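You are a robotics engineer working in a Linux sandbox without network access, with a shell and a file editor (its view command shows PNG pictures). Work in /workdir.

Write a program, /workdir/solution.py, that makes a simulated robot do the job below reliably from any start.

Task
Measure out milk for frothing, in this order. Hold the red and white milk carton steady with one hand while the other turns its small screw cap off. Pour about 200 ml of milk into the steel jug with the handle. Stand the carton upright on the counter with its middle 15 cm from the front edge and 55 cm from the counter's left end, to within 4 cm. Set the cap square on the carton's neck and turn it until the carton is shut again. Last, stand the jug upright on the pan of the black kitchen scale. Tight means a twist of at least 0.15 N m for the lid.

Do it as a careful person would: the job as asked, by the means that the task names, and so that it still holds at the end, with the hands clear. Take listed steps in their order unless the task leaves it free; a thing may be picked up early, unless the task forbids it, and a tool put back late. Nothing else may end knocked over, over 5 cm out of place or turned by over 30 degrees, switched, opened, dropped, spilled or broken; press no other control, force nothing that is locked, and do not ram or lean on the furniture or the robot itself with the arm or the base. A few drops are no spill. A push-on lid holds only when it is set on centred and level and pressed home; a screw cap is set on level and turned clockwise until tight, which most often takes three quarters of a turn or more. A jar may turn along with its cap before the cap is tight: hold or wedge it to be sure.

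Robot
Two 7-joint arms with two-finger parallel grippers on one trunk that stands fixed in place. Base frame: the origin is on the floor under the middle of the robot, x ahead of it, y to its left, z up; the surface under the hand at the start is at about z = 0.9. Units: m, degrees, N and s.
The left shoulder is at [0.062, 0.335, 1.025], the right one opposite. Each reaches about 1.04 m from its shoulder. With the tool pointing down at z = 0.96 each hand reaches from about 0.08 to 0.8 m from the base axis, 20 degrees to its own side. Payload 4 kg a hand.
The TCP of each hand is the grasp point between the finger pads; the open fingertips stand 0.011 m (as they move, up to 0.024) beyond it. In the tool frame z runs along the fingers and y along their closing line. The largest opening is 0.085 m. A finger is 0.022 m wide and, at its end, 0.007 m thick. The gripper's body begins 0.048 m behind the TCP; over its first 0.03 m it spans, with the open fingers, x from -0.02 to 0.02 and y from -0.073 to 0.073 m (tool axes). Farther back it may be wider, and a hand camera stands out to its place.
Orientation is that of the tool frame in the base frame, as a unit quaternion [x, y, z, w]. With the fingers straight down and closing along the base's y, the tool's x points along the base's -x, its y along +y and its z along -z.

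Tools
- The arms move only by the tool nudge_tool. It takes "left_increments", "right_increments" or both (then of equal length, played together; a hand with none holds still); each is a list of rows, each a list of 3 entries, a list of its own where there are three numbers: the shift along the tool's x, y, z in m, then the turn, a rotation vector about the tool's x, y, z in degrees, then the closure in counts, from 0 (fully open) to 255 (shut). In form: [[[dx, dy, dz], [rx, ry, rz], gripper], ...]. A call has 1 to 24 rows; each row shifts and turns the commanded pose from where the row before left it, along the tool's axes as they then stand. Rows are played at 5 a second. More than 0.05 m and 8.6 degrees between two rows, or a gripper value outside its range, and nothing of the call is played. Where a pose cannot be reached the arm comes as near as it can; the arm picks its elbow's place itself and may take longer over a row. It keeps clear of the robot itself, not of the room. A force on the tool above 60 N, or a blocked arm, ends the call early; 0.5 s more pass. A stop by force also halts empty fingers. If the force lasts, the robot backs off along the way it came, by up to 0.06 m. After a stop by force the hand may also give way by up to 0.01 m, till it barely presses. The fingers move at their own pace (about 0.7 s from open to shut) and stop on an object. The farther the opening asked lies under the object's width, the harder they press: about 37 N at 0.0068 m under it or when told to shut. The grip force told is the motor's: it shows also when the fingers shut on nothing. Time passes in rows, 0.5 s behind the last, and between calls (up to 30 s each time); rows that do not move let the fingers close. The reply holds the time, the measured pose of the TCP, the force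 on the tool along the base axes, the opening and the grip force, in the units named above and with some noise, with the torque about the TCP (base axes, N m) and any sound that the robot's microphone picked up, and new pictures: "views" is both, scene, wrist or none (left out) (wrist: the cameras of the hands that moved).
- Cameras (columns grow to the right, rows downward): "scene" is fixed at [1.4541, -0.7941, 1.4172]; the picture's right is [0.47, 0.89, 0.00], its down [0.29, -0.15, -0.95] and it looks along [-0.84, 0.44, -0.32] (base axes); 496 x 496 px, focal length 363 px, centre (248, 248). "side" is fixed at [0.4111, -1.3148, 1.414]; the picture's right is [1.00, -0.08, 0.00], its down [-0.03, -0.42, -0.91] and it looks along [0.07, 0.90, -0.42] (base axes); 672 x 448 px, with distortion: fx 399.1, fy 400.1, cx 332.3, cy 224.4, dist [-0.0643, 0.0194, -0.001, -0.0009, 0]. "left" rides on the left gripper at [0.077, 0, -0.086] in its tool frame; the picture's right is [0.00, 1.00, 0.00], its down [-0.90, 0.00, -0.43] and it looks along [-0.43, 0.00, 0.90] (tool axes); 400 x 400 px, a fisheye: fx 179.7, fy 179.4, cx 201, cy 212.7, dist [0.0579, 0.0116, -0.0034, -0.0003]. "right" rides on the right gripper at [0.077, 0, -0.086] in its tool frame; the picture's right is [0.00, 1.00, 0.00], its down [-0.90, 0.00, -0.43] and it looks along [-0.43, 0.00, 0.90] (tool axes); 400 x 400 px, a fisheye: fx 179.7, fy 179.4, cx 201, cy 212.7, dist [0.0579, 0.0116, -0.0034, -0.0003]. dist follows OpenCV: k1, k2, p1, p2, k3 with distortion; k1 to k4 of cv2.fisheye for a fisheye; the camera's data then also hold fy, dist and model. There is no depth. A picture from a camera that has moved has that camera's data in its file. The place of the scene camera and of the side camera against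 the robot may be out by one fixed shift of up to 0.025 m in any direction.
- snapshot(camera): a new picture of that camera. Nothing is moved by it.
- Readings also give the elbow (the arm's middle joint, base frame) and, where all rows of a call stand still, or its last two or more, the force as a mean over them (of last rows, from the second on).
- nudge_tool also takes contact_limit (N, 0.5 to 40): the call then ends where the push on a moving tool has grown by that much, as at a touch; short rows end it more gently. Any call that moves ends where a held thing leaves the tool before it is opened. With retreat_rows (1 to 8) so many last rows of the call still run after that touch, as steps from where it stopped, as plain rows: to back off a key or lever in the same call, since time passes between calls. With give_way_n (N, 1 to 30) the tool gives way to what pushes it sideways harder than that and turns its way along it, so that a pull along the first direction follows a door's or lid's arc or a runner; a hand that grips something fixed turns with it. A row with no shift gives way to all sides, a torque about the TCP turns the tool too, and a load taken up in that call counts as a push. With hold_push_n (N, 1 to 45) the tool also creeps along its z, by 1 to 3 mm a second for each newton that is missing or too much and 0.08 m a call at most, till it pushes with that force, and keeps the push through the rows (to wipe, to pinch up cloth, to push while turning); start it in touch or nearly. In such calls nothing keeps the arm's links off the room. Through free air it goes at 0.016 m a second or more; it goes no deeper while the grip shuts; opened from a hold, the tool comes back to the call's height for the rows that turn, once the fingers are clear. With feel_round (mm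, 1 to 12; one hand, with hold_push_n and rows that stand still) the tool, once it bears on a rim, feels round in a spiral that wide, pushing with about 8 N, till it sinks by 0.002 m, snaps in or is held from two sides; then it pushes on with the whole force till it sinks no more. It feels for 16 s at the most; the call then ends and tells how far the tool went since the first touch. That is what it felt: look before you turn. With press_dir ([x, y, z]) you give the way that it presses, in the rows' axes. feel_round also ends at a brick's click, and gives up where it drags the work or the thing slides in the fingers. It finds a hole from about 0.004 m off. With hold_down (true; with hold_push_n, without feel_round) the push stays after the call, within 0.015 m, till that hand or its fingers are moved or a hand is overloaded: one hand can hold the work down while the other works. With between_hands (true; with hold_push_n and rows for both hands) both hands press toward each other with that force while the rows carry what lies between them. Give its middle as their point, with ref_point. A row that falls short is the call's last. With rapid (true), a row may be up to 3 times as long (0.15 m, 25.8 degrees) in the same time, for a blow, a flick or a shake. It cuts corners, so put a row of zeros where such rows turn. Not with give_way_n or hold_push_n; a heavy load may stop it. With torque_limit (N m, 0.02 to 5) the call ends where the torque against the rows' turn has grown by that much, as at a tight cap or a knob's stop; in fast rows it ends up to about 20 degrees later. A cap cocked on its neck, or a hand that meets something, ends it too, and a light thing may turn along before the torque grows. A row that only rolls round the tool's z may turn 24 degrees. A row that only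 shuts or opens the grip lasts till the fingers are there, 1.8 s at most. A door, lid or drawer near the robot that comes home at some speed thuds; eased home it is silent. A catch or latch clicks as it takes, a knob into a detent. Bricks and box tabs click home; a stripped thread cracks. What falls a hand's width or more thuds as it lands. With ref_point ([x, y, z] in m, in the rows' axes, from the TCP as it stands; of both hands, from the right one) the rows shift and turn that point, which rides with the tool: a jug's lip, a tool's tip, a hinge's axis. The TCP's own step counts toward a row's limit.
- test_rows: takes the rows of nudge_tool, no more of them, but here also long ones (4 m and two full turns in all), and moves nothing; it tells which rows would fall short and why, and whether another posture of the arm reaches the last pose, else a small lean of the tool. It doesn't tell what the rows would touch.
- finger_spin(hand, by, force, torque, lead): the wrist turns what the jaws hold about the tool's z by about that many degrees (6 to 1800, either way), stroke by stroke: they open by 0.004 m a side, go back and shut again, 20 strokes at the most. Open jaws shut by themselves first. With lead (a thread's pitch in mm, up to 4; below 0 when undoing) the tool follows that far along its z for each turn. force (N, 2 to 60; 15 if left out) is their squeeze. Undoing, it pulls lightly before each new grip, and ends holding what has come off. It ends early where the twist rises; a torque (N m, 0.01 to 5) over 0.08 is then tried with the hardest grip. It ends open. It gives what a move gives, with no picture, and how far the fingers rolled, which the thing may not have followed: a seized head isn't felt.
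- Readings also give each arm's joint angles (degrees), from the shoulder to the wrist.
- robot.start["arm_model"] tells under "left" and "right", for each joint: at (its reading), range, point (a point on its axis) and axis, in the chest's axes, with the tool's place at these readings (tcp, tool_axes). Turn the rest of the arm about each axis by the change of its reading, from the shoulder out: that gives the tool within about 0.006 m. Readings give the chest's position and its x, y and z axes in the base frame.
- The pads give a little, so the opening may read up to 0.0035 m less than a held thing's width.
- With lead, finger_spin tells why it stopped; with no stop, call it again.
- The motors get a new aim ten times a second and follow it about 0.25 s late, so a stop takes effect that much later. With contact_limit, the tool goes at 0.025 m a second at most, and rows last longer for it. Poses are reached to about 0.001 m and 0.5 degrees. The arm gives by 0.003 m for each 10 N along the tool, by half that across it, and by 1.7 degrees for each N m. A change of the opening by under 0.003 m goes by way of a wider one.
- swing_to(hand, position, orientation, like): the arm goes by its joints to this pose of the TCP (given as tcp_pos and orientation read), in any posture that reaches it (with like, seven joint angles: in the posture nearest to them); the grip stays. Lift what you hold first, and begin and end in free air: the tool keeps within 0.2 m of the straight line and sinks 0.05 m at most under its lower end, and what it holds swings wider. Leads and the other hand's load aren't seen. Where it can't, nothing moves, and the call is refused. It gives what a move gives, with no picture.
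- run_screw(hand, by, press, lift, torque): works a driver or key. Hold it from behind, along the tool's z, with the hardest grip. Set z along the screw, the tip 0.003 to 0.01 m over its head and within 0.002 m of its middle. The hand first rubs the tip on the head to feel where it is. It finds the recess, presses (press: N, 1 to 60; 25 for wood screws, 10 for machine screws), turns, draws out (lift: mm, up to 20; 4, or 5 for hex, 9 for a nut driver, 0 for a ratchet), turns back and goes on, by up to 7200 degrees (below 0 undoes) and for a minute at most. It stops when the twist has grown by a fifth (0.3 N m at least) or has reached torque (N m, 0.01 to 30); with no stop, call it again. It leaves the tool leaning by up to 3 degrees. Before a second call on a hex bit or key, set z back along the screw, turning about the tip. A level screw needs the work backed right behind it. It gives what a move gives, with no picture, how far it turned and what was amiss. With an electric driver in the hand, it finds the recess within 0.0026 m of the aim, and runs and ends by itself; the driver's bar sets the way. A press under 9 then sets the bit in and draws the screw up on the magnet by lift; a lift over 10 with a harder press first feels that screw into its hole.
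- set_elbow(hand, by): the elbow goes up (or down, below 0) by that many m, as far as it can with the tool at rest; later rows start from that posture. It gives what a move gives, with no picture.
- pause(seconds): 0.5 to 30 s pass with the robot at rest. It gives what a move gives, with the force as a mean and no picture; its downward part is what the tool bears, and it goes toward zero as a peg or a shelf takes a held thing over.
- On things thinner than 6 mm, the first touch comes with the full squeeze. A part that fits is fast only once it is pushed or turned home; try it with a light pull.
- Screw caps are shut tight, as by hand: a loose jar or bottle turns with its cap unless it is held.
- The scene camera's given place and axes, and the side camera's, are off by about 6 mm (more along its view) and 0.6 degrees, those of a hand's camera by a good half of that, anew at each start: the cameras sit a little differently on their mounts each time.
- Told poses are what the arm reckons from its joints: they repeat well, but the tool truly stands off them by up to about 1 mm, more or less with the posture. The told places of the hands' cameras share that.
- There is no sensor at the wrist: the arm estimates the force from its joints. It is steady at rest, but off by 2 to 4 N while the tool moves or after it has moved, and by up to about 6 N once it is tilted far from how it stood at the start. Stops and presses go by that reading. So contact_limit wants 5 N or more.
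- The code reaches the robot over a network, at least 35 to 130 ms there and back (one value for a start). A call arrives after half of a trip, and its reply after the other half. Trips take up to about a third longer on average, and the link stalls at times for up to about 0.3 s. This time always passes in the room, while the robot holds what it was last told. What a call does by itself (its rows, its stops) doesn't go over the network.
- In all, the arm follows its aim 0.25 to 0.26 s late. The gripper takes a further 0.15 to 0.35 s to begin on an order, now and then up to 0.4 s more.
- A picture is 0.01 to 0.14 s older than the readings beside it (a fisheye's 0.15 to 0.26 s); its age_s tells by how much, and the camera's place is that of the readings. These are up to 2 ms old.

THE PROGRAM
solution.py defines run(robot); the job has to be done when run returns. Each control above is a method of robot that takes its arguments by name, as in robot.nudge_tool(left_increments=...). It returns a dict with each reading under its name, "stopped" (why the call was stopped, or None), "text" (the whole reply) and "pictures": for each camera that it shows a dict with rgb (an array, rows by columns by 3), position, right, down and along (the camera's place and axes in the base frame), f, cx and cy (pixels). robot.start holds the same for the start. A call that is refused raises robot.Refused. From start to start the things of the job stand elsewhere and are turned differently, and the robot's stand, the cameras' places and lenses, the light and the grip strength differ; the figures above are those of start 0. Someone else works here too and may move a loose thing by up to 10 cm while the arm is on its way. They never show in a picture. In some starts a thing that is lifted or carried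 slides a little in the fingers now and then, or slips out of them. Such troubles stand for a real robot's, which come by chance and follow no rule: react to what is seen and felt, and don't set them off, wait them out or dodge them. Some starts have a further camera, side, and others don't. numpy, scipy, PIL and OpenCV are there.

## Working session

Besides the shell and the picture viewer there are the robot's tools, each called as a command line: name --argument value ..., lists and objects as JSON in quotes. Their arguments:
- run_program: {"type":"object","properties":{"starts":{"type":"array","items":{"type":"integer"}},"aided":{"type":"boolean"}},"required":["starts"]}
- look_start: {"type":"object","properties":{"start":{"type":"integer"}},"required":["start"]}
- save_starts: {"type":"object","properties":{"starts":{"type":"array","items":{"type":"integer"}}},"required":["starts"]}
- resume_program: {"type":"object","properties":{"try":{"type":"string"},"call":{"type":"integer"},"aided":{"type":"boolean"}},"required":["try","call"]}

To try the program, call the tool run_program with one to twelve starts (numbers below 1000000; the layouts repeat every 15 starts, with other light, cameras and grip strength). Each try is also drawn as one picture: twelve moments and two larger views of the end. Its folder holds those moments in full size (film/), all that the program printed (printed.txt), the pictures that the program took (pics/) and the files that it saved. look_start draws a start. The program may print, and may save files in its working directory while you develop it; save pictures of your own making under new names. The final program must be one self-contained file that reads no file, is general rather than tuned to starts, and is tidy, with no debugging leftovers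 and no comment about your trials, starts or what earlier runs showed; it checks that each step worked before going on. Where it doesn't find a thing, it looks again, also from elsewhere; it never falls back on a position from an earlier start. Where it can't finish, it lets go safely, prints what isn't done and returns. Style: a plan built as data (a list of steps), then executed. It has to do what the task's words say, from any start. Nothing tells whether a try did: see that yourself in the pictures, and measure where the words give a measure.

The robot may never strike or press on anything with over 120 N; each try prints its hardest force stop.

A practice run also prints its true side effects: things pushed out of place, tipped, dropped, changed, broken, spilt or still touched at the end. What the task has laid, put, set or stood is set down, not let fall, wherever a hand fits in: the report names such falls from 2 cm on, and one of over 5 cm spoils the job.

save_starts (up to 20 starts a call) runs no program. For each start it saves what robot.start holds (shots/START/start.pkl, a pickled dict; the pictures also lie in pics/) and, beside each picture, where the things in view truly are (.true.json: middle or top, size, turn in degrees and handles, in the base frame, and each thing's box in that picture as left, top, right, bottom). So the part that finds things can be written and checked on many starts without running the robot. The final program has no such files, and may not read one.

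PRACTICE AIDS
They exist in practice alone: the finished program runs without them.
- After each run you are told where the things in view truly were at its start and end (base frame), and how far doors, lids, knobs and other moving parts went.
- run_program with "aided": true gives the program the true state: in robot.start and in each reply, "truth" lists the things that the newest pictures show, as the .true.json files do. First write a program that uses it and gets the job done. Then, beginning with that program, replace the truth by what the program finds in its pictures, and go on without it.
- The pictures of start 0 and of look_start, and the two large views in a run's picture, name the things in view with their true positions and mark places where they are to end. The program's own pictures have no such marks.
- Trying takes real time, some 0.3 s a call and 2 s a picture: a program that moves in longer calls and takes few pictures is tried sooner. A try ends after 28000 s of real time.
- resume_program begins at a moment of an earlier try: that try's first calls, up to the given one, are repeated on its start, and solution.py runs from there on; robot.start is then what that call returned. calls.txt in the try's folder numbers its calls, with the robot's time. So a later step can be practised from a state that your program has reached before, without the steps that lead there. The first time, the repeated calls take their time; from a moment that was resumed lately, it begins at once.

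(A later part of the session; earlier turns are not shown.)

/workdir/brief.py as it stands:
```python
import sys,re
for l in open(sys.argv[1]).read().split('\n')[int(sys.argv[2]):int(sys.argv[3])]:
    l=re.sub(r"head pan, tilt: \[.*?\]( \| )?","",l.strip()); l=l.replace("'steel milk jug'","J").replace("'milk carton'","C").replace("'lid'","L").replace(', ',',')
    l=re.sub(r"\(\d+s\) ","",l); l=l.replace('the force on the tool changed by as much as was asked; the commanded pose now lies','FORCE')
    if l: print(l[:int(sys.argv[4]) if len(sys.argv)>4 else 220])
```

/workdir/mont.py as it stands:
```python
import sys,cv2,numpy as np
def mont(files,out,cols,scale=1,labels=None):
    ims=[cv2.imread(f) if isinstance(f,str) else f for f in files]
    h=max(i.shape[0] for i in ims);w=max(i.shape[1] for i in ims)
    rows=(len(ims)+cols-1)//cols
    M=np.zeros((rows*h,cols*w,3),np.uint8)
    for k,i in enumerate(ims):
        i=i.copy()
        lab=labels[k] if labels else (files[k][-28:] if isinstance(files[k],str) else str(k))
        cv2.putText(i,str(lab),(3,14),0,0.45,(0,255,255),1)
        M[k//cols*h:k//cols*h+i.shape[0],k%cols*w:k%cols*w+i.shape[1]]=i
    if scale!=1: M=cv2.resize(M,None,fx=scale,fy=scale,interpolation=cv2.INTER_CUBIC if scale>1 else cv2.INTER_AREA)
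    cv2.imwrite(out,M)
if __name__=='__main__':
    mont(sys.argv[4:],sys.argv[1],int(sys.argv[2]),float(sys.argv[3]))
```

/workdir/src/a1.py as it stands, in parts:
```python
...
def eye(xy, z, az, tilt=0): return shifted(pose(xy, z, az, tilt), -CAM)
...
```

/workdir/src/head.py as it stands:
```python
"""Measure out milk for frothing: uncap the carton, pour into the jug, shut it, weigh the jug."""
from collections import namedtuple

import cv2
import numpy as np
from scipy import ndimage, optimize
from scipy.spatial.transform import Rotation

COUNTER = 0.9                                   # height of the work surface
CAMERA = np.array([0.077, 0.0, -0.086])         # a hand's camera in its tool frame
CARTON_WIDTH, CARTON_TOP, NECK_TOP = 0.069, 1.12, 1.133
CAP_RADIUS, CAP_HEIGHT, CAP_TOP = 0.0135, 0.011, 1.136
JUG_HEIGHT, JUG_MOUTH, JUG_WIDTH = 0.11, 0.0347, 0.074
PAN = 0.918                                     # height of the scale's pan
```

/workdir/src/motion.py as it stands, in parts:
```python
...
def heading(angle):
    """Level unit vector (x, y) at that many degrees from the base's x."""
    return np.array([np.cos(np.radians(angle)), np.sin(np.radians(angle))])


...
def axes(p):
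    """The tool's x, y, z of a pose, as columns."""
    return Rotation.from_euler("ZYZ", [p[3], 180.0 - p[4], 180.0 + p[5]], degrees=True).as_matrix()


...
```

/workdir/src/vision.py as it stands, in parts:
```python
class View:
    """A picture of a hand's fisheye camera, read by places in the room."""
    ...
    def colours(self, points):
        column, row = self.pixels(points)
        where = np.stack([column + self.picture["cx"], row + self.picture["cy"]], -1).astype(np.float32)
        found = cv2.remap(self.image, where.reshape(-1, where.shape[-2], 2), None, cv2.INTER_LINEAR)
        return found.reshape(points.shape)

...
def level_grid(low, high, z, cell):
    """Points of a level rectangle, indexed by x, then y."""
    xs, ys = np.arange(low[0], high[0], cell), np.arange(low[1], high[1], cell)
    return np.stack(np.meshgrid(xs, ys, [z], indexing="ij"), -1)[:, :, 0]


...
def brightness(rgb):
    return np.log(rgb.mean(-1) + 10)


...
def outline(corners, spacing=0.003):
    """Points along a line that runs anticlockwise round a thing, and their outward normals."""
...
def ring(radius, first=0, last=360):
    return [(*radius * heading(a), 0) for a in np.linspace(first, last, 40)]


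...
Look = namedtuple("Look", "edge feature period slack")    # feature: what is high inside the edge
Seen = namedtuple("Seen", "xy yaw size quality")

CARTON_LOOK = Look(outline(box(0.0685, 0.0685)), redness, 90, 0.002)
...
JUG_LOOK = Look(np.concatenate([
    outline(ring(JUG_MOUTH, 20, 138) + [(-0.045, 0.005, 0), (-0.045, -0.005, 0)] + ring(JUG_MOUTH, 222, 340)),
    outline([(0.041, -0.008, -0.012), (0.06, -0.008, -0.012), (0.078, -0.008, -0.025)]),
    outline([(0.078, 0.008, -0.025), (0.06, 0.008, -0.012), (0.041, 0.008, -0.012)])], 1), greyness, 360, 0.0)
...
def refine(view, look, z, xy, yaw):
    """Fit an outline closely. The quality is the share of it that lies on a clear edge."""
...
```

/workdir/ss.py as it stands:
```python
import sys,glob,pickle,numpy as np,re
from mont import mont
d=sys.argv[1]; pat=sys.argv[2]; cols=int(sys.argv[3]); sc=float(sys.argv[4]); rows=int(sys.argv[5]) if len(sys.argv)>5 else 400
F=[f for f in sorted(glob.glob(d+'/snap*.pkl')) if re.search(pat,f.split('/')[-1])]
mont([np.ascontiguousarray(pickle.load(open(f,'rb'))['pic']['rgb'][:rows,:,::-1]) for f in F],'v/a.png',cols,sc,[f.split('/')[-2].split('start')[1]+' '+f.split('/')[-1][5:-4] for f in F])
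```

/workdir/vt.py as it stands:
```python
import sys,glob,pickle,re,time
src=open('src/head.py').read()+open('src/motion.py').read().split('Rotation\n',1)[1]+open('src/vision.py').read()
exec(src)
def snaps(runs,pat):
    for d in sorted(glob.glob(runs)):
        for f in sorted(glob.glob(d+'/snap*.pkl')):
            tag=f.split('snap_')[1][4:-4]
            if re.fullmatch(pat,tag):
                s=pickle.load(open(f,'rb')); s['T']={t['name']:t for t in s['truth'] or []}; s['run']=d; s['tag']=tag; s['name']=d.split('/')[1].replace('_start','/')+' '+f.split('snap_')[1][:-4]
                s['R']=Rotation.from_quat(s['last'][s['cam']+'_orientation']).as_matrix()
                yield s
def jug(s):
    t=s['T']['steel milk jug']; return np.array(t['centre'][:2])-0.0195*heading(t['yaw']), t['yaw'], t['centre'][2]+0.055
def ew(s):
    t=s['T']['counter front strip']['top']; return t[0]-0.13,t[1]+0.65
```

```bash
cd /workdir && python3 brief.py runs/012_start6/printed.txt 38 75 260
```

```text
. 69.3 nudge r P[0.5246,-0.0705,1.0523] J[20,32,-17,63,9,86,17] F[1.7,-0.9,-2.6] w0.0853 g0.0
. 71.1 nudge r P[0.4818,-0.0946,1.1066] J[18,13,-15,82,4,70,-3] F[1.6,1.3,-0.8] w0.0853 g0.0
. snap 11 j_top {C: ([0.542,-0.37,1.016],-44.0,0),J: ([0.538,-0.053,0.955],52.0,0),L: ([0.542,-0.37,1.131],-44.0,0)}
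. 75.6 nudge r P[0.4635,-0.3798,1.1846] J[-6,13,2,66,0,101,8] F[1.2,-0.5,1.3] w0.0853 g0.1
. snap 12 top_staged {C: ([0.542,-0.37,1.016],-44.0,0),J: ([0.538,-0.053,0.955],52.0,0),L: ([0.542,-0.37,1.131],-44.0,0)}
. 84.5 swing l P[0.4341,-0.2658,1.1403] J[71,31,4,111,-29,-55,16] F[-0.2,1.1,-1.5] w0.0853 g0.0
. 85.9 nudge l P[0.4777,-0.3081,1.02] J[68,50,4,103,-24,-64,8] F[0.2,-0.1,-0.4] w0.0853 g0.1
. 90.0 nudge l P[0.5421,-0.369,1.0196] J[64,56,5,84,-23,-51,11] F[0.3,0.5,-1.3] w0.0853 g0.1
. 91.9 nudge l P[0.5414,-0.3691,1.0198] J[64,56,5,85,-23,-51,11] F[-0.3,0.8,-0.9] w0.0667 g33.8
touch False 0.0667
. snap 13 top_held {C: ([0.542,-0.37,1.016],-44.0,0),J: ([0.538,-0.053,0.955],52.0,0),L: ([0.542,-0.37,1.131],-44.0,0)}
. snap 14 l_held {C: ([0.542,-0.37,1.016],-44.0,0),J: ([0.538,-0.053,0.955],52.0,0),L: ([0.542,-0.37,1.131],-44.0,0)}
. 93.9 nudge r P[0.5413,-0.3688,1.1465] J[-4,24,2,57,-1,99,6] F[-1.2,-0.7,0.8] w0.0431 g0.1
. 95.3 nudge r P[0.5417,-0.37,1.1467] J[-4,24,2,57,-1,99,6] F[-0.6,-1.9,0.1] w0.0267 g33.3
cap 0.0267
. snap 15 capgrip {C: ([0.542,-0.37,1.017],-44.0,0),J: ([0.538,-0.053,0.955],52.0,0),L: ([0.542,-0.37,1.131],-44.0,0)}
. 157.6 finge r P[0.5421,-0.3701,1.149] J[-5,25,0,55,0,100,13] F[1.1,1.0,-1.8] w0.0409 g0.1 fingers rolled: -341.0 | strokes: 7 | stopped: it turns too hard,or the strokes slip,at about 0.86 N m
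. 174.3 finge r P[0.5455,-0.3716,1.1554] J[-21,28,-32,53,14,103,163] F[-0.1,-1.7,-1.1] w0.0267 g33.6 fingers rolled: -161.0 | strokes: 3 | stopped: it has come off its thread and is still held
. 175.7 nudge r P[0.5448,-0.3714,1.1955] J[-18,30,-31,43,16,111,164] F[2.4,0.2,-3.6] w0.0267 g33.7
. snap 16 capoff {C: ([0.542,-0.37,1.017],-44.0,0),J: ([0.538,-0.053,0.955],52.0,0),L: ([0.538,-0.37,1.18],-59.0,1)}
. 181.2 nudge r P[0.4657,-0.3707,1.1929] J[-7,14,-2,63,0,103,6] F[1.2,-0.9,2.0] w0.0267 g34.3
. snap 17 top_open {C: ([0.542,-0.37,1.017],-44.0,0),J: ([0.538,-0.053,0.955],52.0,0),L: ([0.473,-0.37,1.178],134.0,1)}
. 185.4 nudge r P[0.6226,-0.135,1.2212] J[3,33,-16,36,-10,96,47] F[-1.3,2.3,-0.8] w0.0267 g33.3
. 186.4 nudge l P[0.5433,-0.3698,1.0411] J[64,54,5,84,-23,-50,12] F[0.4,0.0,-0.8] w0.0679 g0.5
Traceback (most recent call last):
File "solution.py",line 205,in run
try: job(robot)
~~~^^^^^^^
File "solution.py",line 285,in job
L.go(raised(HOLD,0.012),step=0.01)
~~~~^^^^^^^^^^^^^^^^^^^^^^^^^^^^^^^
File "solution.py",line 155,in go
raise Unfinished(f"the {self.side} hand was held up: {stopped}")
<run_path>.Unfinished: the left hand was held up: it falls short
end
```

```bash
cd /workdir && grep -n -B4 -A3 "held thing left" runs/01*/printed.txt | sed 's/head pan, tilt: \[[^]]*\]//; s/runs\///; s/\/printed.txt//' | cut -c1-260; python3 brief.py runs/012_start10/printed.txt 14 32 260
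```

```text
012_start7-101-  . 231.7 nudge r (27s) P[0.526, -0.0195, 0.9975] J[42, 18, 17, 130, -148, 29, 154] F[0.7, -1.2, 0.1] w0.0732 g32.2 
012_start7-102-touch False 0.0732
012_start7-103-  . 234.2 nudge r (59s) P[0.5262, -0.0184, 1.0295] J[41, 14, 16, 127, -143, 24, 150] F[3.2, 1.2, 0.8] w0.0576 g25.8 
012_start7-104-  . snap 29 j_up (28s) {'milk carton': ([0.485, -0.183, 0.934], -136.0, 90), 'steel milk jug': ([0.559, 0.013, 0.959], 42.0, 14)}
012_start7:105:  . 235.1 nudge r (10s) P[0.5259, -0.0188, 1.0242] J[41, 14, 16, 128, -143, 24, 150] F[-0.8, -1.2, -0.3] w0.0 g26.2  | stopped in row 1 (right hand): the held thing left the tool; the commanded pose is now the measured one
012_start7-106-Traceback (most recent call last):
012_start7-107-  File "solution.py", line 205, in run
012_start7-108-    try: job(robot)
--
012_start7-111-    R.go(pose([S[0]-0.17,S[1]-0.04],1.027,az,58), step=0.015); snap('scale')
012_start7-112-    ~~~~^^^^^^^^^^^^^^^^^^^^^^^^^^^^^^^^^^^^^^^^^^^^^^^^^^^^^
012_start7-113-  File "solution.py", line 155, in go
012_start7-114-    raise Unfinished(f"the {self.side} hand was held up: {stopped}")
012_start7:115:<run_path>.Unfinished: the right hand was held up: stopped in row 1 (right hand): the held thing left the tool; the commanded pose is now the measured one
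012_start7-116-
012_start7-117-                                                                                                                                                                                                                                                     
. 38.4 nudge r P[0.4896,-0.3037,1.0989] J[-5,16,-12,78,4,86,11] F[0.1,0.4,-0.3] w0.0663 g43.5
touch False 0.0663
. 39.2 nudge r P[0.489,-0.305,1.1042] J[-5,17,-12,76,3,88,12] F[-0.3,0.0,-10.3] w0.0663 g43.2
. 41.6 nudge r P[0.4892,-0.3789,1.1105] J[-16,17,-13,75,3,89,48] F[-1.2,3.0,2.5] w0.0696 g43.5
. snap 7 c_carried {C: ([0.493,-0.357,1.02],44.0,10),J: ([0.43,0.056,0.955],-103.0,0),L: ([0.5,-0.375,1.133],44.0,10)}
. 42.9 nudge r P[0.4903,-0.3793,1.1105] J[-16,18,-13,74,4,89,48] F[-0.1,2.2,-0.2] w0.0696 g43.6 stopped in row 2 (right hand): FORCE on the row's line,as far along as the tool got
. 44.2 nudge r P[0.4901,-0.3809,1.1106] J[-16,17,-13,75,4,88,48] F[-1.9,1.4,-0.2] w0.0852 g0.5
. 45.2 nudge r P[0.4908,-0.3795,1.1894] J[-15,18,-13,59,4,103,48] F[0.0,-0.9,-1.5] w0.0852 g0.1
. 48.2 nudge r P[0.4052,0.046,1.202] J[26,14,-29,68,9,78,-5] F[-1.0,1.2,-2.0] w0.0852 g0.0
. 49.4 nudge r P[0.3995,0.036,1.1063] J[26,16,-28,80,10,70,-7] F[0.1,0.3,-0.9] w0.0852 g0.0
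. snap 8 j_top {C: ([0.485,-0.338,1.016],45.0,0),J: ([0.43,0.056,0.955],-103.0,0),L: ([0.485,-0.338,1.131],45.0,0)}
plan (array([ 4.34386546e-01, 7.50002163e-02, 9.92000000e-01,-1.03000000e+02,
0.00000000e+00, 0.00000000e+00]),array([ 0.525,-0.07 , 0.992,52.   , 0.   , 0.   ])) 0.007270887000000004
. 54.9 nudge r P[0.4348,0.075,1.0716] J[48,34,3,54,-1,92,-149] F[-0.4,1.3,-0.7] w0.0852 g0.1
. 55.7 nudge r P[0.4341,0.0747,1.0524] J[48,34,3,58,-2,88,-149] F[-1.0,1.2,-0.1] w0.0852 g0.0
. snap 9 j_above {C: ([0.485,-0.338,1.016],45.0,0),J: ([0.43,0.056,0.955],-103.0,0),L: ([0.485,-0.338,1.131],45.0,0)}
. 58.9 nudge r P[0.4341,0.075,0.9917] J[49,36,3,66,-2,78,-149] F[0.0,0.7,0.6] w0.0852 g0.0
. 60.8 nudge r P[0.4342,0.075,0.9922] J[49,36,3,66,-2,78,-149] F[-0.1,0.7,0.3] w0.0747 g43.7
```

```bash
cd /workdir && python3 brief.py runs/012_start14/printed.txt 56 86 240; python3 brief.py runs/012_start11/printed.txt 14 26 240
```

```text
. 130.7 nudge r P[0.4616,-0.3802,1.1945] J[-7,14,0,63,0,104,7] F[0.4,1.5,3.4] w0.0273 g35.9
. snap 17 top_open {C: ([0.539,-0.38,1.017],-44.0,0),J: ([0.535,-0.055,0.955],53.0,0),L: ([0.461,-0.38,1.178],137.0,1)}
. 134.8 nudge r P[0.6196,-0.1365,1.2209] J[3,31,-15,38,-12,95,48] F[-0.2,1.2,0.8] w0.0273 g35.7
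. 135.8 nudge l P[0.5391,-0.3785,1.0289] J[63,55,2,83,-24,-50,15] F[-0.8,-0.8,-8.9] w0.0667 g35.2
. 138.0 nudge l P[0.464,-0.1975,1.0341] J[74,45,2,113,-50,-75,16] F[-1.6,-1.1,-7.8] w0.0667 g35.4
. snap 18 carried {C: ([0.464,-0.198,1.024],-25.0,20),J: ([0.535,-0.055,0.955],53.0,0),L: ([0.623,-0.13,1.205],-161.0,26)}
. 142.1 nudge l P[0.4733,-0.1779,1.0166] J[63,47,-11,116,-45,-83,-40] F[-1.1,1.1,-9.0] w0.0667 g35.6
. 143.3 nudge r P[0.6191,-0.1369,1.0992] J[0,29,-16,65,-13,72,55] F[-1.3,0.0,2.5] w0.0273 g36.0
. snap 19 watch58 {C: ([0.468,-0.19,1.008],-10.0,59),J: ([0.535,-0.055,0.955],53.0,0),L: ([0.622,-0.13,1.084],-161.0,25)}
. snap 20 l_58 {C: ([0.468,-0.19,1.008],-10.0,59),J: ([0.535,-0.055,0.955],53.0,0),L: ([0.622,-0.13,1.084],-160.0,25)}
. 145.3 nudge r P[0.6208,-0.1341,1.2189] J[3,32,-15,37,-11,96,48] F[0.4,-0.2,-0.1] w0.0273 g35.7
. 148.3 nudge l P[0.4641,-0.198,1.0341] J[74,45,2,113,-50,-75,15] F[-0.7,-0.4,-2.5] w0.0667 g35.5
. 150.0 nudge l P[0.5502,-0.299,1.0276] J[58,50,3,98,-13,-57,5] F[-2.1,3.0,-4.2] w0.0667 g34.8
. 151.5 nudge l P[0.55,-0.3002,1.0274] J[58,50,3,97,-13,-58,5] F[-1.2,0.8,-2.4] w0.0667 g34.9 stopped in row 4 (left hand): FORCE on the row's line,as far along as the tool got
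. 153.1 nudge l P[0.5499,-0.3002,1.0276] J[58,50,3,97,-13,-58,5] F[-1.5,-0.5,0.5] w0.0853 g0.1
. 153.8 nudge l P[0.5499,-0.3003,1.02] J[58,51,3,97,-14,-59,5] F[-0.8,0.8,0.8] w0.0853 g0.0
. 155.7 nudge l P[0.5494,-0.3005,1.0202] J[58,51,3,97,-14,-59,5] F[-1.0,1.0,-0.3] w0.0667 g35.5
. 157.9 nudge r P[0.4378,-0.1209,1.0857] J[9,-6,-17,115,-6,36,8] F[-0.9,0.3,1.7] w0.0273 g36.0
. snap 21 levelC {C: ([0.549,-0.3,1.016],-45.0,0),J: ([0.535,-0.055,0.955],53.0,0),L: ([0.446,-0.116,1.072],162.0,35)}
. 159.3 nudge r P[0.438,-0.1201,1.2063] J[9,-8,-16,94,-6,58,7] F[-1.4,0.0,1.0] w0.0273 g35.8
. 162.2 nudge r P[0.4722,-0.299,1.1933] J[6,15,3,62,0,104,-4] F[-0.6,1.0,-0.4] w0.0273 g35.9
. snap 22 top_goal {C: ([0.549,-0.3,1.016],-45.0,0),J: ([0.535,-0.055,0.955],53.0,0),L: ([0.472,-0.299,1.176],137.0,0)}
. 165.0 nudge r P[0.5489,-0.3001,1.1609] J[0,26,-7,52,3,102,54] F[0.3,0.3,2.2] w0.0273 g36.1
. snap 23 cap_over {C: ([0.549,-0.3,1.016],-45.0,0),J: ([0.535,-0.055,0.955],53.0,0),L: ([0.549,-0.3,1.144],-163.0,1)}
. 167.1 nudge r P[0.5494,-0.2999,1.1508] J[0,26,-8,54,4,100,55] F[-0.5,0.8,1.4] w0.0273 g35.7 stopped in row 7 (right hand): FORCE on the row's line,as far along as the tool got
touch True
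. snap 24 cap_on {C: ([0.549,-0.3,1.016],-45.0,0),J: ([0.535,-0.055,0.955],53.0,0),L: ([0.549,-0.3,1.134],-163.0,0)}
. 196.8 finge r P[0.549,-0.3002,1.1481] J[2,26,-2,55,2,100,20] F[0.4,0.8,0.4] w0.0409 g0.1 fingers rolled: 269.0 | strokes: 4 | stopped: the twist at the wrist rose to the torque asked for
. 197.8 nudge r P[0.549,-0.3006,1.1881] J[2,27,-2,45,1,108,21] F[-0.4,-0.5,-1.1] w0.044 g0.0
. 199.6 nudge r P[0.4722,-0.2993,1.184] J[5,14,2,64,-1,101,-4] F[0.6,0.0,1.7] w0.0853 g0.1
. 34.1 nudge r P[0.5216,-0.2016,1.0976] J[-3,26,-31,68,13,90,61] F[-0.7,-0.1,0.8] w0.0663 g29.7
touch False 0.0663
. 35.0 nudge r P[0.5221,-0.2021,1.1055] J[-2,26,-30,65,13,92,61] F[-1.4,-1.3,-8.6] w0.0663 g30.0
. 37.4 nudge r P[0.4904,-0.3298,1.1094] J[-14,17,-20,75,6,88,40] F[0.4,2.0,-2.4] w0.0666 g29.1
. snap 7 c_carried {C: ([0.515,-0.305,1.019],48.0,9),J: ([0.423,-0.002,0.955],122.0,0),L: ([0.503,-0.317,1.132],48.0,9)}
. 38.5 nudge r P[0.4903,-0.3299,1.1094] J[-14,17,-20,75,6,89,40] F[1.0,1.0,-4.2] w0.0663 g29.1 stopped in row 2 (right hand): FORCE on the row's line,as far along as the tool got
. 39.6 nudge r P[0.4903,-0.3299,1.1095] J[-14,17,-20,75,6,89,40] F[0.4,0.4,0.2] w0.0853 g0.0
. 40.8 nudge r P[0.4898,-0.3306,1.1904] J[-12,18,-20,59,6,103,40] F[1.8,-0.6,-0.6] w0.0853 g0.0
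. 43.7 nudge r P[0.4049,-0.0449,1.2025] J[10,4,-32,78,3,76,-1] F[-0.6,-1.2,-1.0] w0.0853 g0.0
. 45.6 nudge r P[0.3934,-0.0514,1.1074] J[12,7,-32,90,5,68,-4] F[0.5,-0.8,-0.9] w0.0853 g0.1
. snap 8 j_top {C: ([0.526,-0.293,1.016],48.0,0),J: ([0.423,-0.002,0.955],122.0,0),L: ([0.526,-0.293,1.131],48.0,0)}
plan (array([ 4.33333426e-01,-1.85369379e-02, 9.92000000e-01, 1.22000000e+02,
```

```bash
cd /workdir && cat >> src/vision.py <<'EOF'


def carton_slide(before, now):
    """How the carton has moved in the left hand, from the print on its near side in two views
    in the tool frame: its shift along x and z, its pitch about y, and how well the print matches."""
    face = level_grid([0.0, -0.028], [0.1, 0.029], -CARTON_WIDTH / 2, 0.0015)

    def pattern(view, change):
        pitch = Rotation.from_euler("y", change[2], degrees=True).as_matrix()
        green = np.log(view.colours(face @ pitch.T + [change[0] / 1000, 0, change[1] / 1000])[..., 1] + 30)
        detail = ndimage.gaussian_filter(green, 1.0) - ndimage.gaussian_filter(green, 6.0)
        return detail / (np.linalg.norm(detail) + 1e-6)

    def mismatch(change):
        return -np.sum(reference * pattern(now, change))

    reference = pattern(before, (0, 0, 0))
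    guess = min(((x, 0, pitch) for x in range(-40, 7, 2) for pitch in range(-12, 13, 4)), key=mismatch)
    fit = optimize.minimize(mismatch, guess, method="Nelder-Mead", options={
        "initial_simplex": guess + 2 * np.eye(4, 3), "xatol": 0.1, "fatol": 1e-3})
    return Slide(fit.x[0] / 1000, fit.x[1] / 1000, fit.x[2], -fit.fun)
EOF
sed -i 's/^Seen = namedtuple("Seen", "xy yaw size quality")/&\nSlide = namedtuple("Slide", "x z pitch quality")/' src/vision.py
cat > t11.py <<'EOF'
from vt import *
def tv(s):
    v=View(s['pic']); p=np.array(s['last'][s['cam']+'_tcp_pos']); v.position=(v.position-p)@s['R']; v.axes=v.axes@s['R']; return v
for d in sorted(glob.glob('runs/012*')):
    S=[s for s in snaps(d,'l_held|carried|l_58') if s['cam']=='left']
    out=d[5:]
    for s in S[1:]:
        t0=time.time(); f=carton_slide(tv(S[0]),tv(s))
        tr=lambda s: s['R'].T@(np.array(s['T']['milk carton']['centre'])-s['last']['left_tcp_pos'])*1000
        out+=f" | {f.x*1000:.1f} {f.z*1000:.1f} {f.pitch:.1f} q{f.quality:.2f} true {np.round(tr(s)-tr(S[0]))} {s['T']['milk carton']['tilt']} {time.time()-t0:.2f}s"
    print(out)
EOF
python3 t11.py; python3 - <<'EOF'
import pickle,glob
s=pickle.load(open(glob.glob('/workdir/runs/012_start8/snap_002*')[0],'rb'))
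for t in s['truth']: print({k:v for k,v in t.items() if k!='box'})
EOF
python3 ss.py 'runs/012_start1[0245]' 'j_ready|j_up|_scale.pkl|j_over' 4 1
```

```text
012_start10 | -0.1 -0.2 -0.3 q0.97 true [ 1.  1. -0.] 0 0.07s | -0.4 0.4 0.0 q0.96 true [ 1.  0. -0.] 58 0.07s
012_start11 | -0.4 0.6 0.2 q0.98 true [-2.  0. -0.] 0 0.07s | -1.7 0.6 0.1 q0.94 true [-2.  0. -1.] 58 0.07s
012_start12 | -0.2 0.5 0.3 q0.99 true [-1. -0.  0.] 0 0.07s | -1.3 0.4 0.3 q0.98 true [-0. -0. -0.] 58 0.07s
012_start14 | -33.2 17.1 19.0 q0.88 true [-7.  0. -1.] 20 0.08s | -30.5 1.5 11.9 q0.75 true [-12.  -0.  -1.] 59 0.08s
012_start15 | -0.1 -0.3 -0.4 q0.98 true [-1. -0.  0.] 0 0.07s | -1.4 0.0 -1.1 q0.93 true [-1.  0.  0.] 58 0.08s
012_start17 | -0.5 -0.3 -0.3 q0.99 true [-1.  0. -0.] 0 0.08s | -0.5 -0.0 -0.4 q0.97 true [-0. -0.  0.] 58 0.07s
012_start24 | 0.5 0.3 0.1 q0.98 true [ 0.  0. -0.] 0 0.07s | -0.4 -0.7 -1.7 q0.98 true [ 1.  0. -0.] 58 0.08s
012_start6
012_start7 | -18.5 2.1 -0.7 q0.49 true [-6. -0. -1.] 20 0.08s | -18.9 0.9 -2.8 q0.44 true [-6.  1. -2.] 60 0.07s
012_start8 | 0.2 0.1 0.3 q0.96 true [-0. -1.  0.] 1 0.07s | -0.3 0.7 0.7 q0.90 true [-1. -1. -1.] 58 0.07s
{'name': 'milk carton', 'centre': [0.505, -0.27, 1.016], 'size': [0.069, 0.069, 0.233], 'yaw': 12.0, 'tilt': 0, 'foot_top_z': [0.9, 1.133]}
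{'name': 'steel milk jug', 'centre': [0.515, 0.148, 0.955], 'size': [0.125, 0.086, 0.11], 'yaw': 27.0, 'tilt': 0, 'foot_top_z': [0.9, 1.01], 'handles': [[0.57, 0.175, 0.97]]}
{'name': 'counter front strip', 'top': [0.48, -0.3, 0.9], 'size': [1.16, 0.24], 'yaw': -90.0}
{'name': 'kitchen scale pan', 'top': [0.768, 0.192, 0.918], 'size': [0.146, 0.14], 'yaw': -90.0}
{'name': 'lid', 'centre': [0.505, -0.27, 1.131], 'size': [0.027, 0.027, 0.011], 'yaw': 12.0, 'tilt': 0, 'foot_top_z': [1.125, 1.136]}
{'name': 'cup lid', 'centre': [0.67, 0.012, 0.906], 'size': [0.096, 0.096, 0.012], 'yaw': -75.0, 'tilt': 0, 'foot_top_z': [0.9, 0.912]}
{'name': 'paper cup', 'centre': [0.695, -0.113, 0.959], 'size': [0.089, 0.087, 0.118], 'yaw': -80.0, 'tilt': 0, 'foot_top_z': [0.9, 1.018]}
{'name': 'kitchen scale tare button', 'centre': [0.664, 0.137, 0.919], 'handles': [[0.664, 0.137, 0.921]], 'moves': 'slides', 'axis': [0.0, 0.0, -1.0], 'now': -0.0, 'shut_open': [0.0, 0.002]}
```

View /workdir/v/a.png

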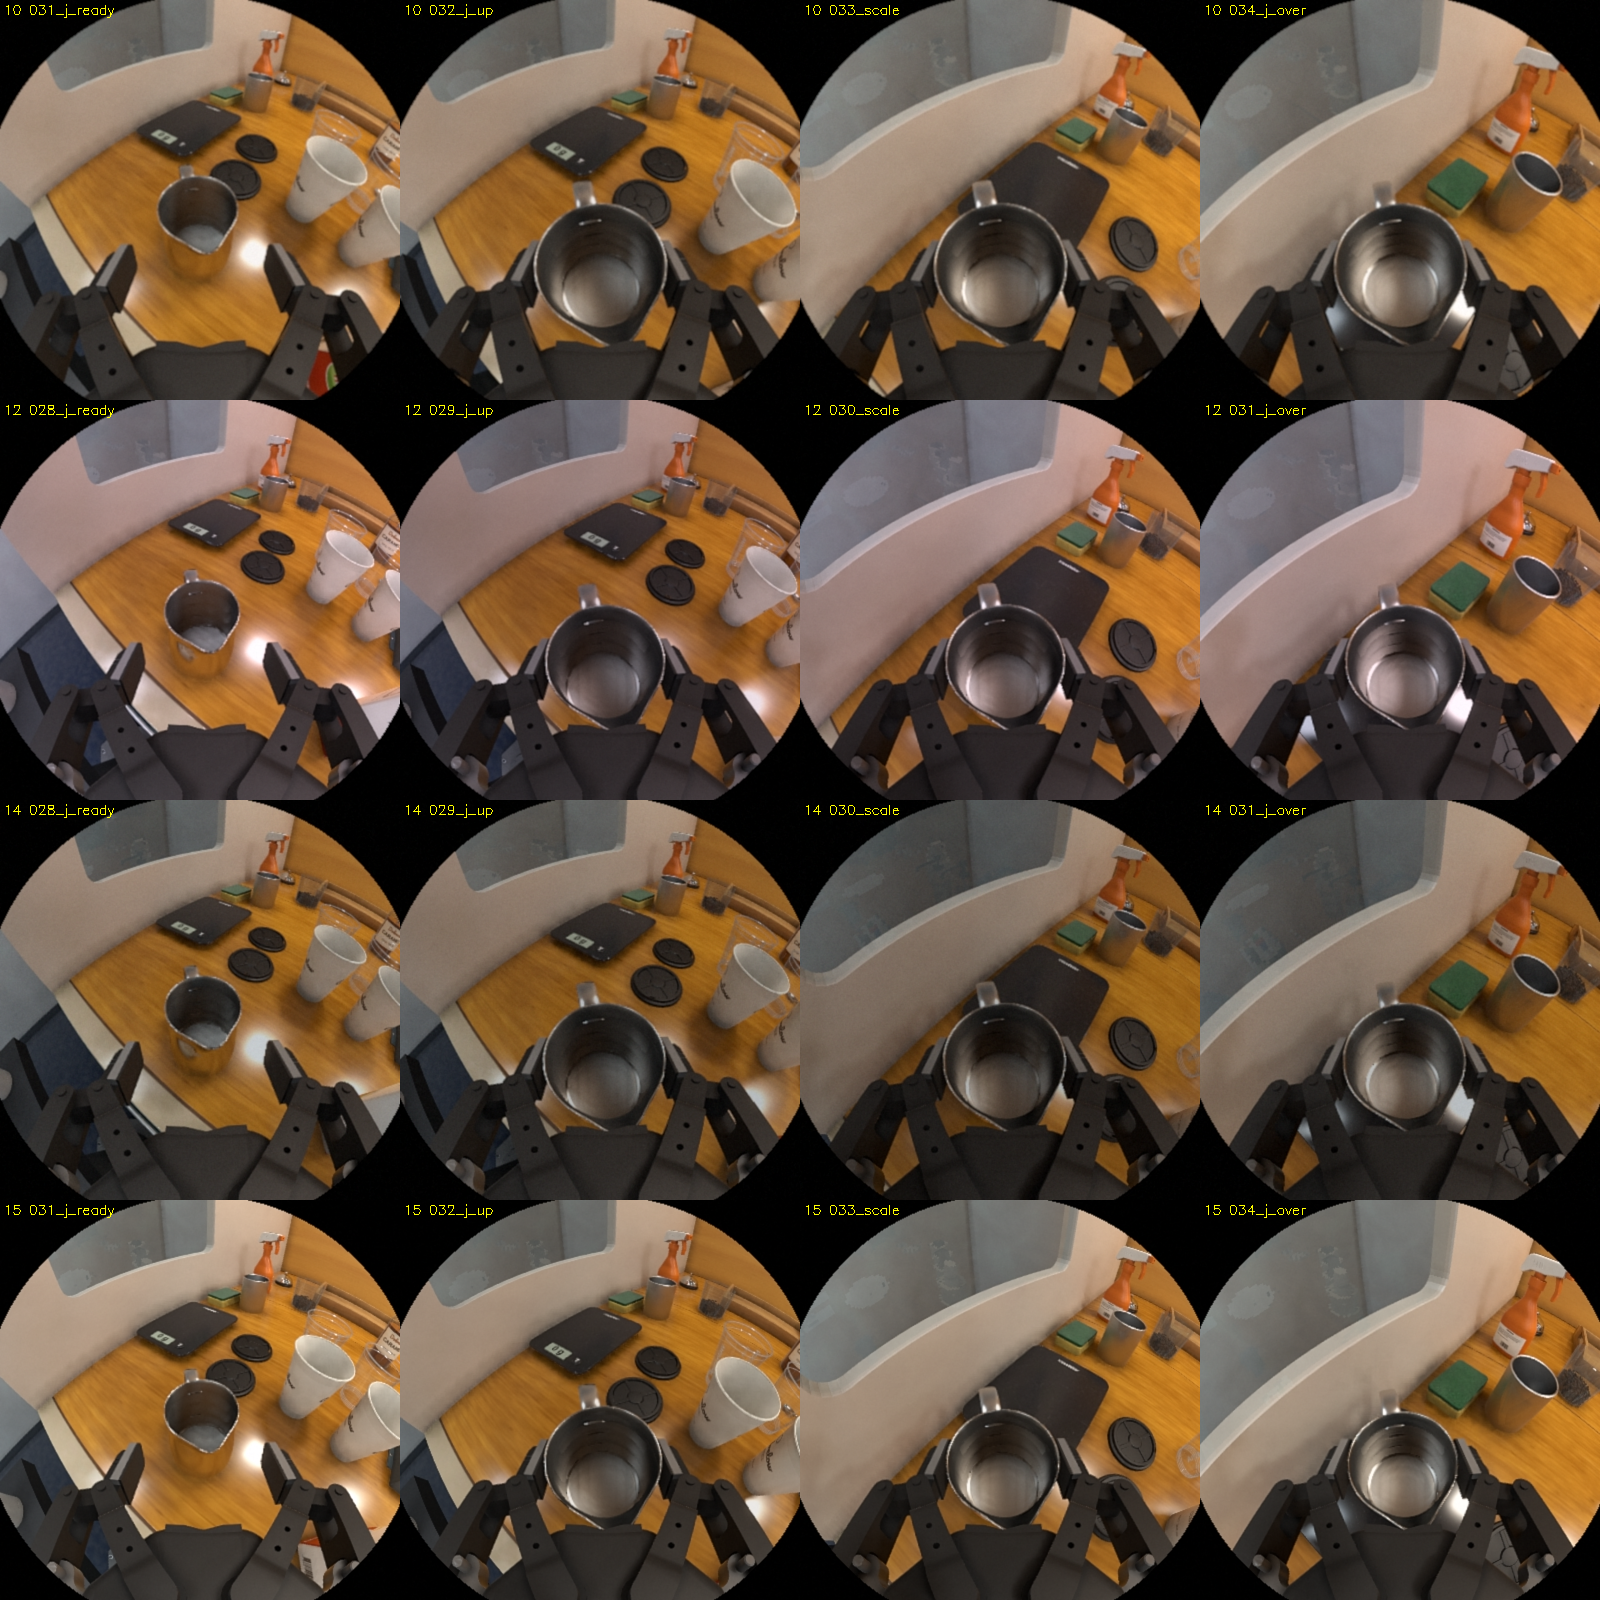

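```bash
cd /workdir && python3 - <<'EOF'
s=open('src/vision.py').read()
s=s[:s.index('def carton_slide')]
s+='''def carton_slide(before, now):
    """How the carton has slid along the left tool's x and pitched about its y, from the print on
    its near side in two views in the tool frame."""
    face = level_grid([0.0, -0.028], [0.1, 0.029], -CARTON_WIDTH / 2, 0.0015)

    def pattern(view, millimetres, pitch):
        turn = Rotation.from_euler("y", pitch, degrees=True).as_matrix()
        green = np.log(view.colours((face + [millimetres / 1000, 0, 0]) @ turn.T)[..., 1] + 30)
        detail = ndimage.gaussian_filter(green, 1.0) - ndimage.gaussian_filter(green, 6.0)
        return detail / (np.linalg.norm(detail) + 1e-6)

    def mismatch(change):
        return -np.sum(reference * pattern(now, *change))

    reference = pattern(before, 0, 0)
    guess = min(((x, pitch) for x in range(-40, 7, 2) for pitch in range(-24, 25, 2)), key=mismatch)
    fit = optimize.minimize(mismatch, guess, method="Nelder-Mead",
                            options={"initial_simplex": guess + np.eye(3, 2), "xatol": 0.1})
    return Slide(-fit.x[0] / 1000, fit.x[1], -fit.fun)


def rim_height(view, xy, highest):
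    """The height of the held jug's rim, a bright line round its dark inside."""
    points, normals = outline(ring(JUG_MOUTH))
    middles = np.stack([level_grid(xy - 0.005, xy + 0.0051, z, 0.001) for z in highest - np.arange(0, 0.036, 0.001)])
    rims = middles[..., None, :] + points
    rise = brightness(view.colours(rims)) - brightness(view.colours(rims - 0.0015 * normals))
    score = np.clip(rise, -0.3, 0.3).mean(-1)
    return middles[np.unravel_index(score.argmax(), score.shape)][2], score.max()
'''
s=s.replace('"x z pitch quality"','"down pitch quality"')
open('src/vision.py','w').write(s)
EOF
sed -i 's/{f.x\*1000:.1f} {f.z\*1000:.1f}/{f.down*1000:.1f}/' t11.py; python3 t11.py
cat > t12.py <<'EOF'
from vt import *
cal=pickle.load(open('v/cal.pkl','rb'))
for d in sorted(glob.glob('runs/01[12]*')):
    out=d[5:]
    for s in snaps(d,'j_up|scale|j_over'):
        if 'steel milk jug' not in s['T']: continue
        p=np.array(s['last']['right_tcp_pos']); t0=time.time()
        z,q=rim_height(View(s['pic'],s['R']@cal[d]),p[:2],p[2]+0.013+0.006)
        out+=f" | {1000*(z-p[2]):.0f} true {1000*(jug(s)[2]-p[2]):.0f} q{q:.2f}"
    print(out,round(time.time()-t0,2))
EOF
python3 t12.py
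```

```text
012_start10 | 0.0 -0.2 q0.97 true [ 1.  1. -0.] 0 0.20s | 0.7 -0.4 q0.96 true [ 1.  0. -0.] 58 0.20s
012_start11 | 0.6 -0.3 q0.98 true [-2.  0. -0.] 0 0.19s | 1.9 -0.4 q0.94 true [-2.  0. -1.] 58 0.19s
012_start12 | 0.4 -0.2 q0.99 true [-1. -0.  0.] 0 0.19s | 1.5 -0.1 q0.98 true [-0. -0. -0.] 58 0.19s
012_start14 | 25.5 18.5 q0.85 true [-7.  0. -1.] 20 0.19s | 28.2 16.7 q0.84 true [-12.  -0.  -1.] 59 0.19s
012_start15 | -0.0 -0.2 q0.98 true [-1. -0.  0.] 0 0.19s | 1.4 -1.1 q0.93 true [-1.  0.  0.] 58 0.20s
012_start17 | 0.4 0.0 q0.99 true [-1.  0. -0.] 0 0.19s | 0.5 -0.3 q0.97 true [-0. -0.  0.] 58 0.20s
012_start24 | -0.5 0.0 q0.98 true [ 0.  0. -0.] 0 0.20s | 1.8 -3.5 q0.98 true [ 1.  0. -0.] 58 0.19s
012_start6
012_start7 | 18.5 -3.4 q0.48 true [-6. -0. -1.] 20 0.20s | 18.6 -4.0 q0.43 true [-6.  1. -2.] 60 0.20s
012_start8 | -0.2 0.3 q0.96 true [-0. -1.  0.] 1 0.19s | 0.6 0.0 q0.90 true [-1. -1. -1.] 58 0.19s
011_start1 | 15 true 12 q0.16 | 13 true 12 q0.14 | 14 true 13 q0.10 0.05
011_start13 | 13 true 13 q0.18 | 14 true 13 q0.15 | 13 true 13 q0.11 0.05
011_start2 | 14 true 13 q0.17 | 13 true 12 q0.15 | 13 true 13 q0.13 0.04
011_start3 | 14 true 13 q0.19 | 12 true 12 q0.16 | 14 true 13 q0.13 0.05
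011_start4 | 14 true 13 q0.19 | 13 true 14 q0.18 | 14 true 13 q0.20 0.05
011_start5 | 13 true 14 q0.17 | 14 true 13 q0.18 | 14 true 14 q0.16 0.05
012_start10 | 14 true 13 q0.26 | 14 true 12 q0.26 | 13 true 13 q0.25 0.05
012_start11 0.05
012_start12 | 13 true 12 q0.22 | 14 true 13 q0.21 | 14 true 13 q0.20 0.05
012_start14 | 14 true 13 q0.22 | 14 true 12 q0.21 | 13 true 12 q0.21 0.05
012_start15 | 13 true 13 q0.22 | 8 true 9 q0.19 | 5 true 5 q0.21 0.05
012_start17 | 13 true 13 q0.21 | 13 true 13 q0.20 | 13 true 12 q0.20 0.05
012_start24 | 14 true 13 q0.22 | 15 true 13 q0.21 | 14 true 14 q0.22 0.05
012_start6 0.05
012_start7 | 8 true -16 q0.13 0.05
012_start8 | 14 true 13 q0.20 | 13 true 12 q0.19 | 13 true 12 q0.19 0.05
```

```bash
cd /workdir && python3 ss.py 'runs/012_start[12]4' 'l_held|018_carried|019_carried|017_carried|l_58' 3 1
```

```text
(no output)
```

View /workdir/v/a.png

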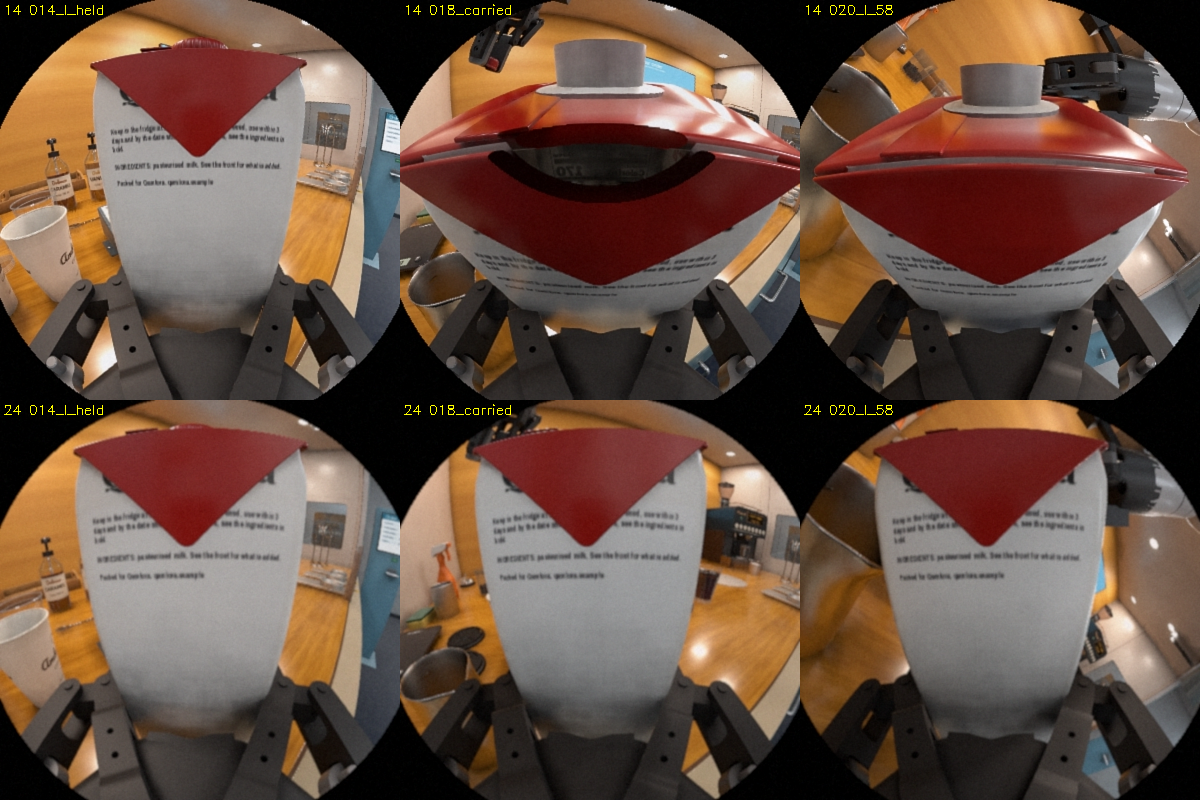

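```bash
cd /workdir && python3 - <<'EOF'
s=open('src/vision.py').read()
s=s.replace("return -np.sum(reference * pattern(now, *change))","return 0.002 * abs(change[1]) - np.sum(reference * pattern(now, *change))")
open('src/vision.py','w').write(s)
EOF
cat > t13.py <<'EOF'
from vt import *
cal=pickle.load(open('v/cal.pkl','rb'))
for d in sorted(glob.glob('runs/01[12]*')):
    out=f"{d[5:]:12}"
    for s in snaps(d,'c_above|j_above|j_ready|watch58|j_done|display|levelC|levelA'):
        v=View(s['pic'],s['R']@cal[d])
        try:
            if s['tag'][0]=='c':
                t=s['T']['milk carton']; c=np.array(t['centre'][:2]); f=refine(v,CARTON_LOOK,CARTON_TOP,c,t['yaw'])
            else:
                c,y,z=jug(s); f=refine(v,JUG_LOOK,z,c,y)
        except KeyError: out+=f" | {s['tag']} -"; continue
        out+=f" | {s['tag'][:5]} {np.linalg.norm(f.xy-c)*1000:.0f} {f.quality:.2f}"
    print(out)
print(s['last'].keys())
for s in snaps('runs/011_start1','capoff|top_shut'): print([k for k in s['last'] if not k.startswith(('left','right'))])
EOF
python3 t13.py
cat > t14.py <<'EOF'
from vt import *
from mont import mont
cal=pickle.load(open('v/cal.pkl','rb'))
ims=[];labs=[]
for d in sorted(glob.glob('runs/011*'))+sorted(glob.glob('runs/012*'))[:3]:
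    for s in snaps(d,'levelA|levelC'):
        v=View(s['pic'],s['R']@cal[d]); c,y,z=jug(s); f=refine(v,JUG_LOOK,z,c,y)
        away=np.degrees(np.arctan2(*(f.xy-v.position[:2])[::-1]))
        zs=np.arange(1.015,0.9,-0.0005); r=np.interp(zs,[0.905,0.945,0.99,1.01],[0.041,0.0385,0.0355,0.0347])
        g=np.array([[(*(f.xy+rr*heading(away+a)),zz) for a in np.arange(70,-70,-0.7)] for zz,rr in zip(zs,r)])
        im=np.clip(v.colours(g)*1.5,0,255).astype(np.uint8)[...,::-1].copy()
        for zz in (0.95,0.94,0.93): cv2.line(im,(0,int((1.015-zz)/0.0005)),(8,int((1.015-zz)/0.0005)),(0,255,255))
        ims.append(im); labs.append(d[-7:])
mont(ims,'v/a.png',5,1.5,labs)
EOF
python3 t14.py
```

```text
011_start1   | c_abo 3 1.00 | j_abo 1 0.94 | watch 3 0.56 | level 4 0.89 | j_rea 2 0.77 | j_don 2 0.55 | displ 9 0.44
011_start13  | c_abo 3 1.00 | j_abo 1 0.74 | watch 1 0.43 | level 1 0.89 | j_rea 1 0.95 | j_don 1 0.64 | displ 1 0.54
011_start2   | c_abo 2 1.00 | j_abo 1 0.86 | watch 1 0.59 | level 1 0.87 | j_rea 1 0.88 | j_don 0 0.56 | displ 8 0.45
011_start3   | c_abo 1 1.00 | j_abo 0 0.78 | watch 2 0.55 | level 2 0.92 | j_rea 2 0.80 | j_don 2 0.53 | displ 2 0.42
011_start4   | c_abo 1 1.00 | j_abo 1 0.95 | watch 1 0.46 | level 1 0.92 | j_rea 2 0.96 | j_don 2 0.60 | displ 7 0.46
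011_start5   | c_abo 2 0.98 | j_abo 1 0.90 | watch 2 0.54 | level 2 0.92 | j_rea 2 0.85 | j_don 1 0.55 | displ 1 0.49
012_start10  | c_abo 3 0.98 | j_abo 1 0.94 | j_abo 0 0.94 | watch 1 0.48 | level 2 0.82 | j_rea 2 0.87 | j_don 2 0.48 | displ 3 0.59
012_start11  | c_abo 2 0.99 | j_abo 1 0.85 | watch 1 0.54 | level 2 0.87
012_start12  | c_abo 2 0.99 | j_abo 2 0.98 | watch 2 0.51 | level 3 0.92 | j_rea 1 0.95 | j_don 2 0.52 | displ 3 0.65
012_start14  | c_abo 2 1.00 | j_abo 2 1.00 | watch 2 0.42 | level 3 0.93 | j_rea 1 0.92 | j_don 3 0.46 | displ 3 0.51
012_start15  | c_abo 1 1.00 | j_abo 2 0.82 | j_abo 2 0.99 | watch 2 0.57 | level 2 0.88 | j_rea 1 0.84 | j_don 5 0.48 | displ 3 0.62
012_start17  | c_abo 4 1.00 | j_abo 1 0.87 | watch 1 0.58 | level 2 0.91 | j_rea 1 0.88 | j_don 2 0.71 | displ 3 0.65
012_start24  | c_abo 1 1.00 | j_abo 2 0.64 | watch 1 0.51 | level 4 0.85 | j_rea 3 0.85 | j_don 3 0.42 | displ 1 0.54
012_start6   | c_abo 2 1.00 | j_abo 1 0.97
012_start7   | c_abo 4 0.99 | j_abo 1 0.88 | watch 1 0.42 | level 2 0.91 | j_rea 1 0.92
012_start8   | c_abo 3 0.99 | j_abo 2 0.89 | watch 1 0.52 | level 2 0.91 | j_rea 1 0.81 | j_don 1 0.68 | displ 1 0.65
dict_keys(['stopped', 'text', 'time', 'left_tcp_pos', 'left_orientation', 'left_ft_force', 'left_ft_torque', 'left_width', 'left_grasp_force', 'left_joint angles', 'left_elbow', 'right_tcp_pos', 'right_orientation', 'right_ft_force', 'right_ft_torque', 'right_width', 'right_grasp_force', 'right_joint angles', 'right_elbow', "right joints allow a turn about the tool's z of", 'chest position', 'chest axes', 'truth'])
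['stopped', 'text', 'time', 'chest position', 'chest axes', 'head pan, tilt', 'truth']
['stopped', 'text', 'time', 'chest position', 'chest axes', 'head pan, tilt', 'truth']
```

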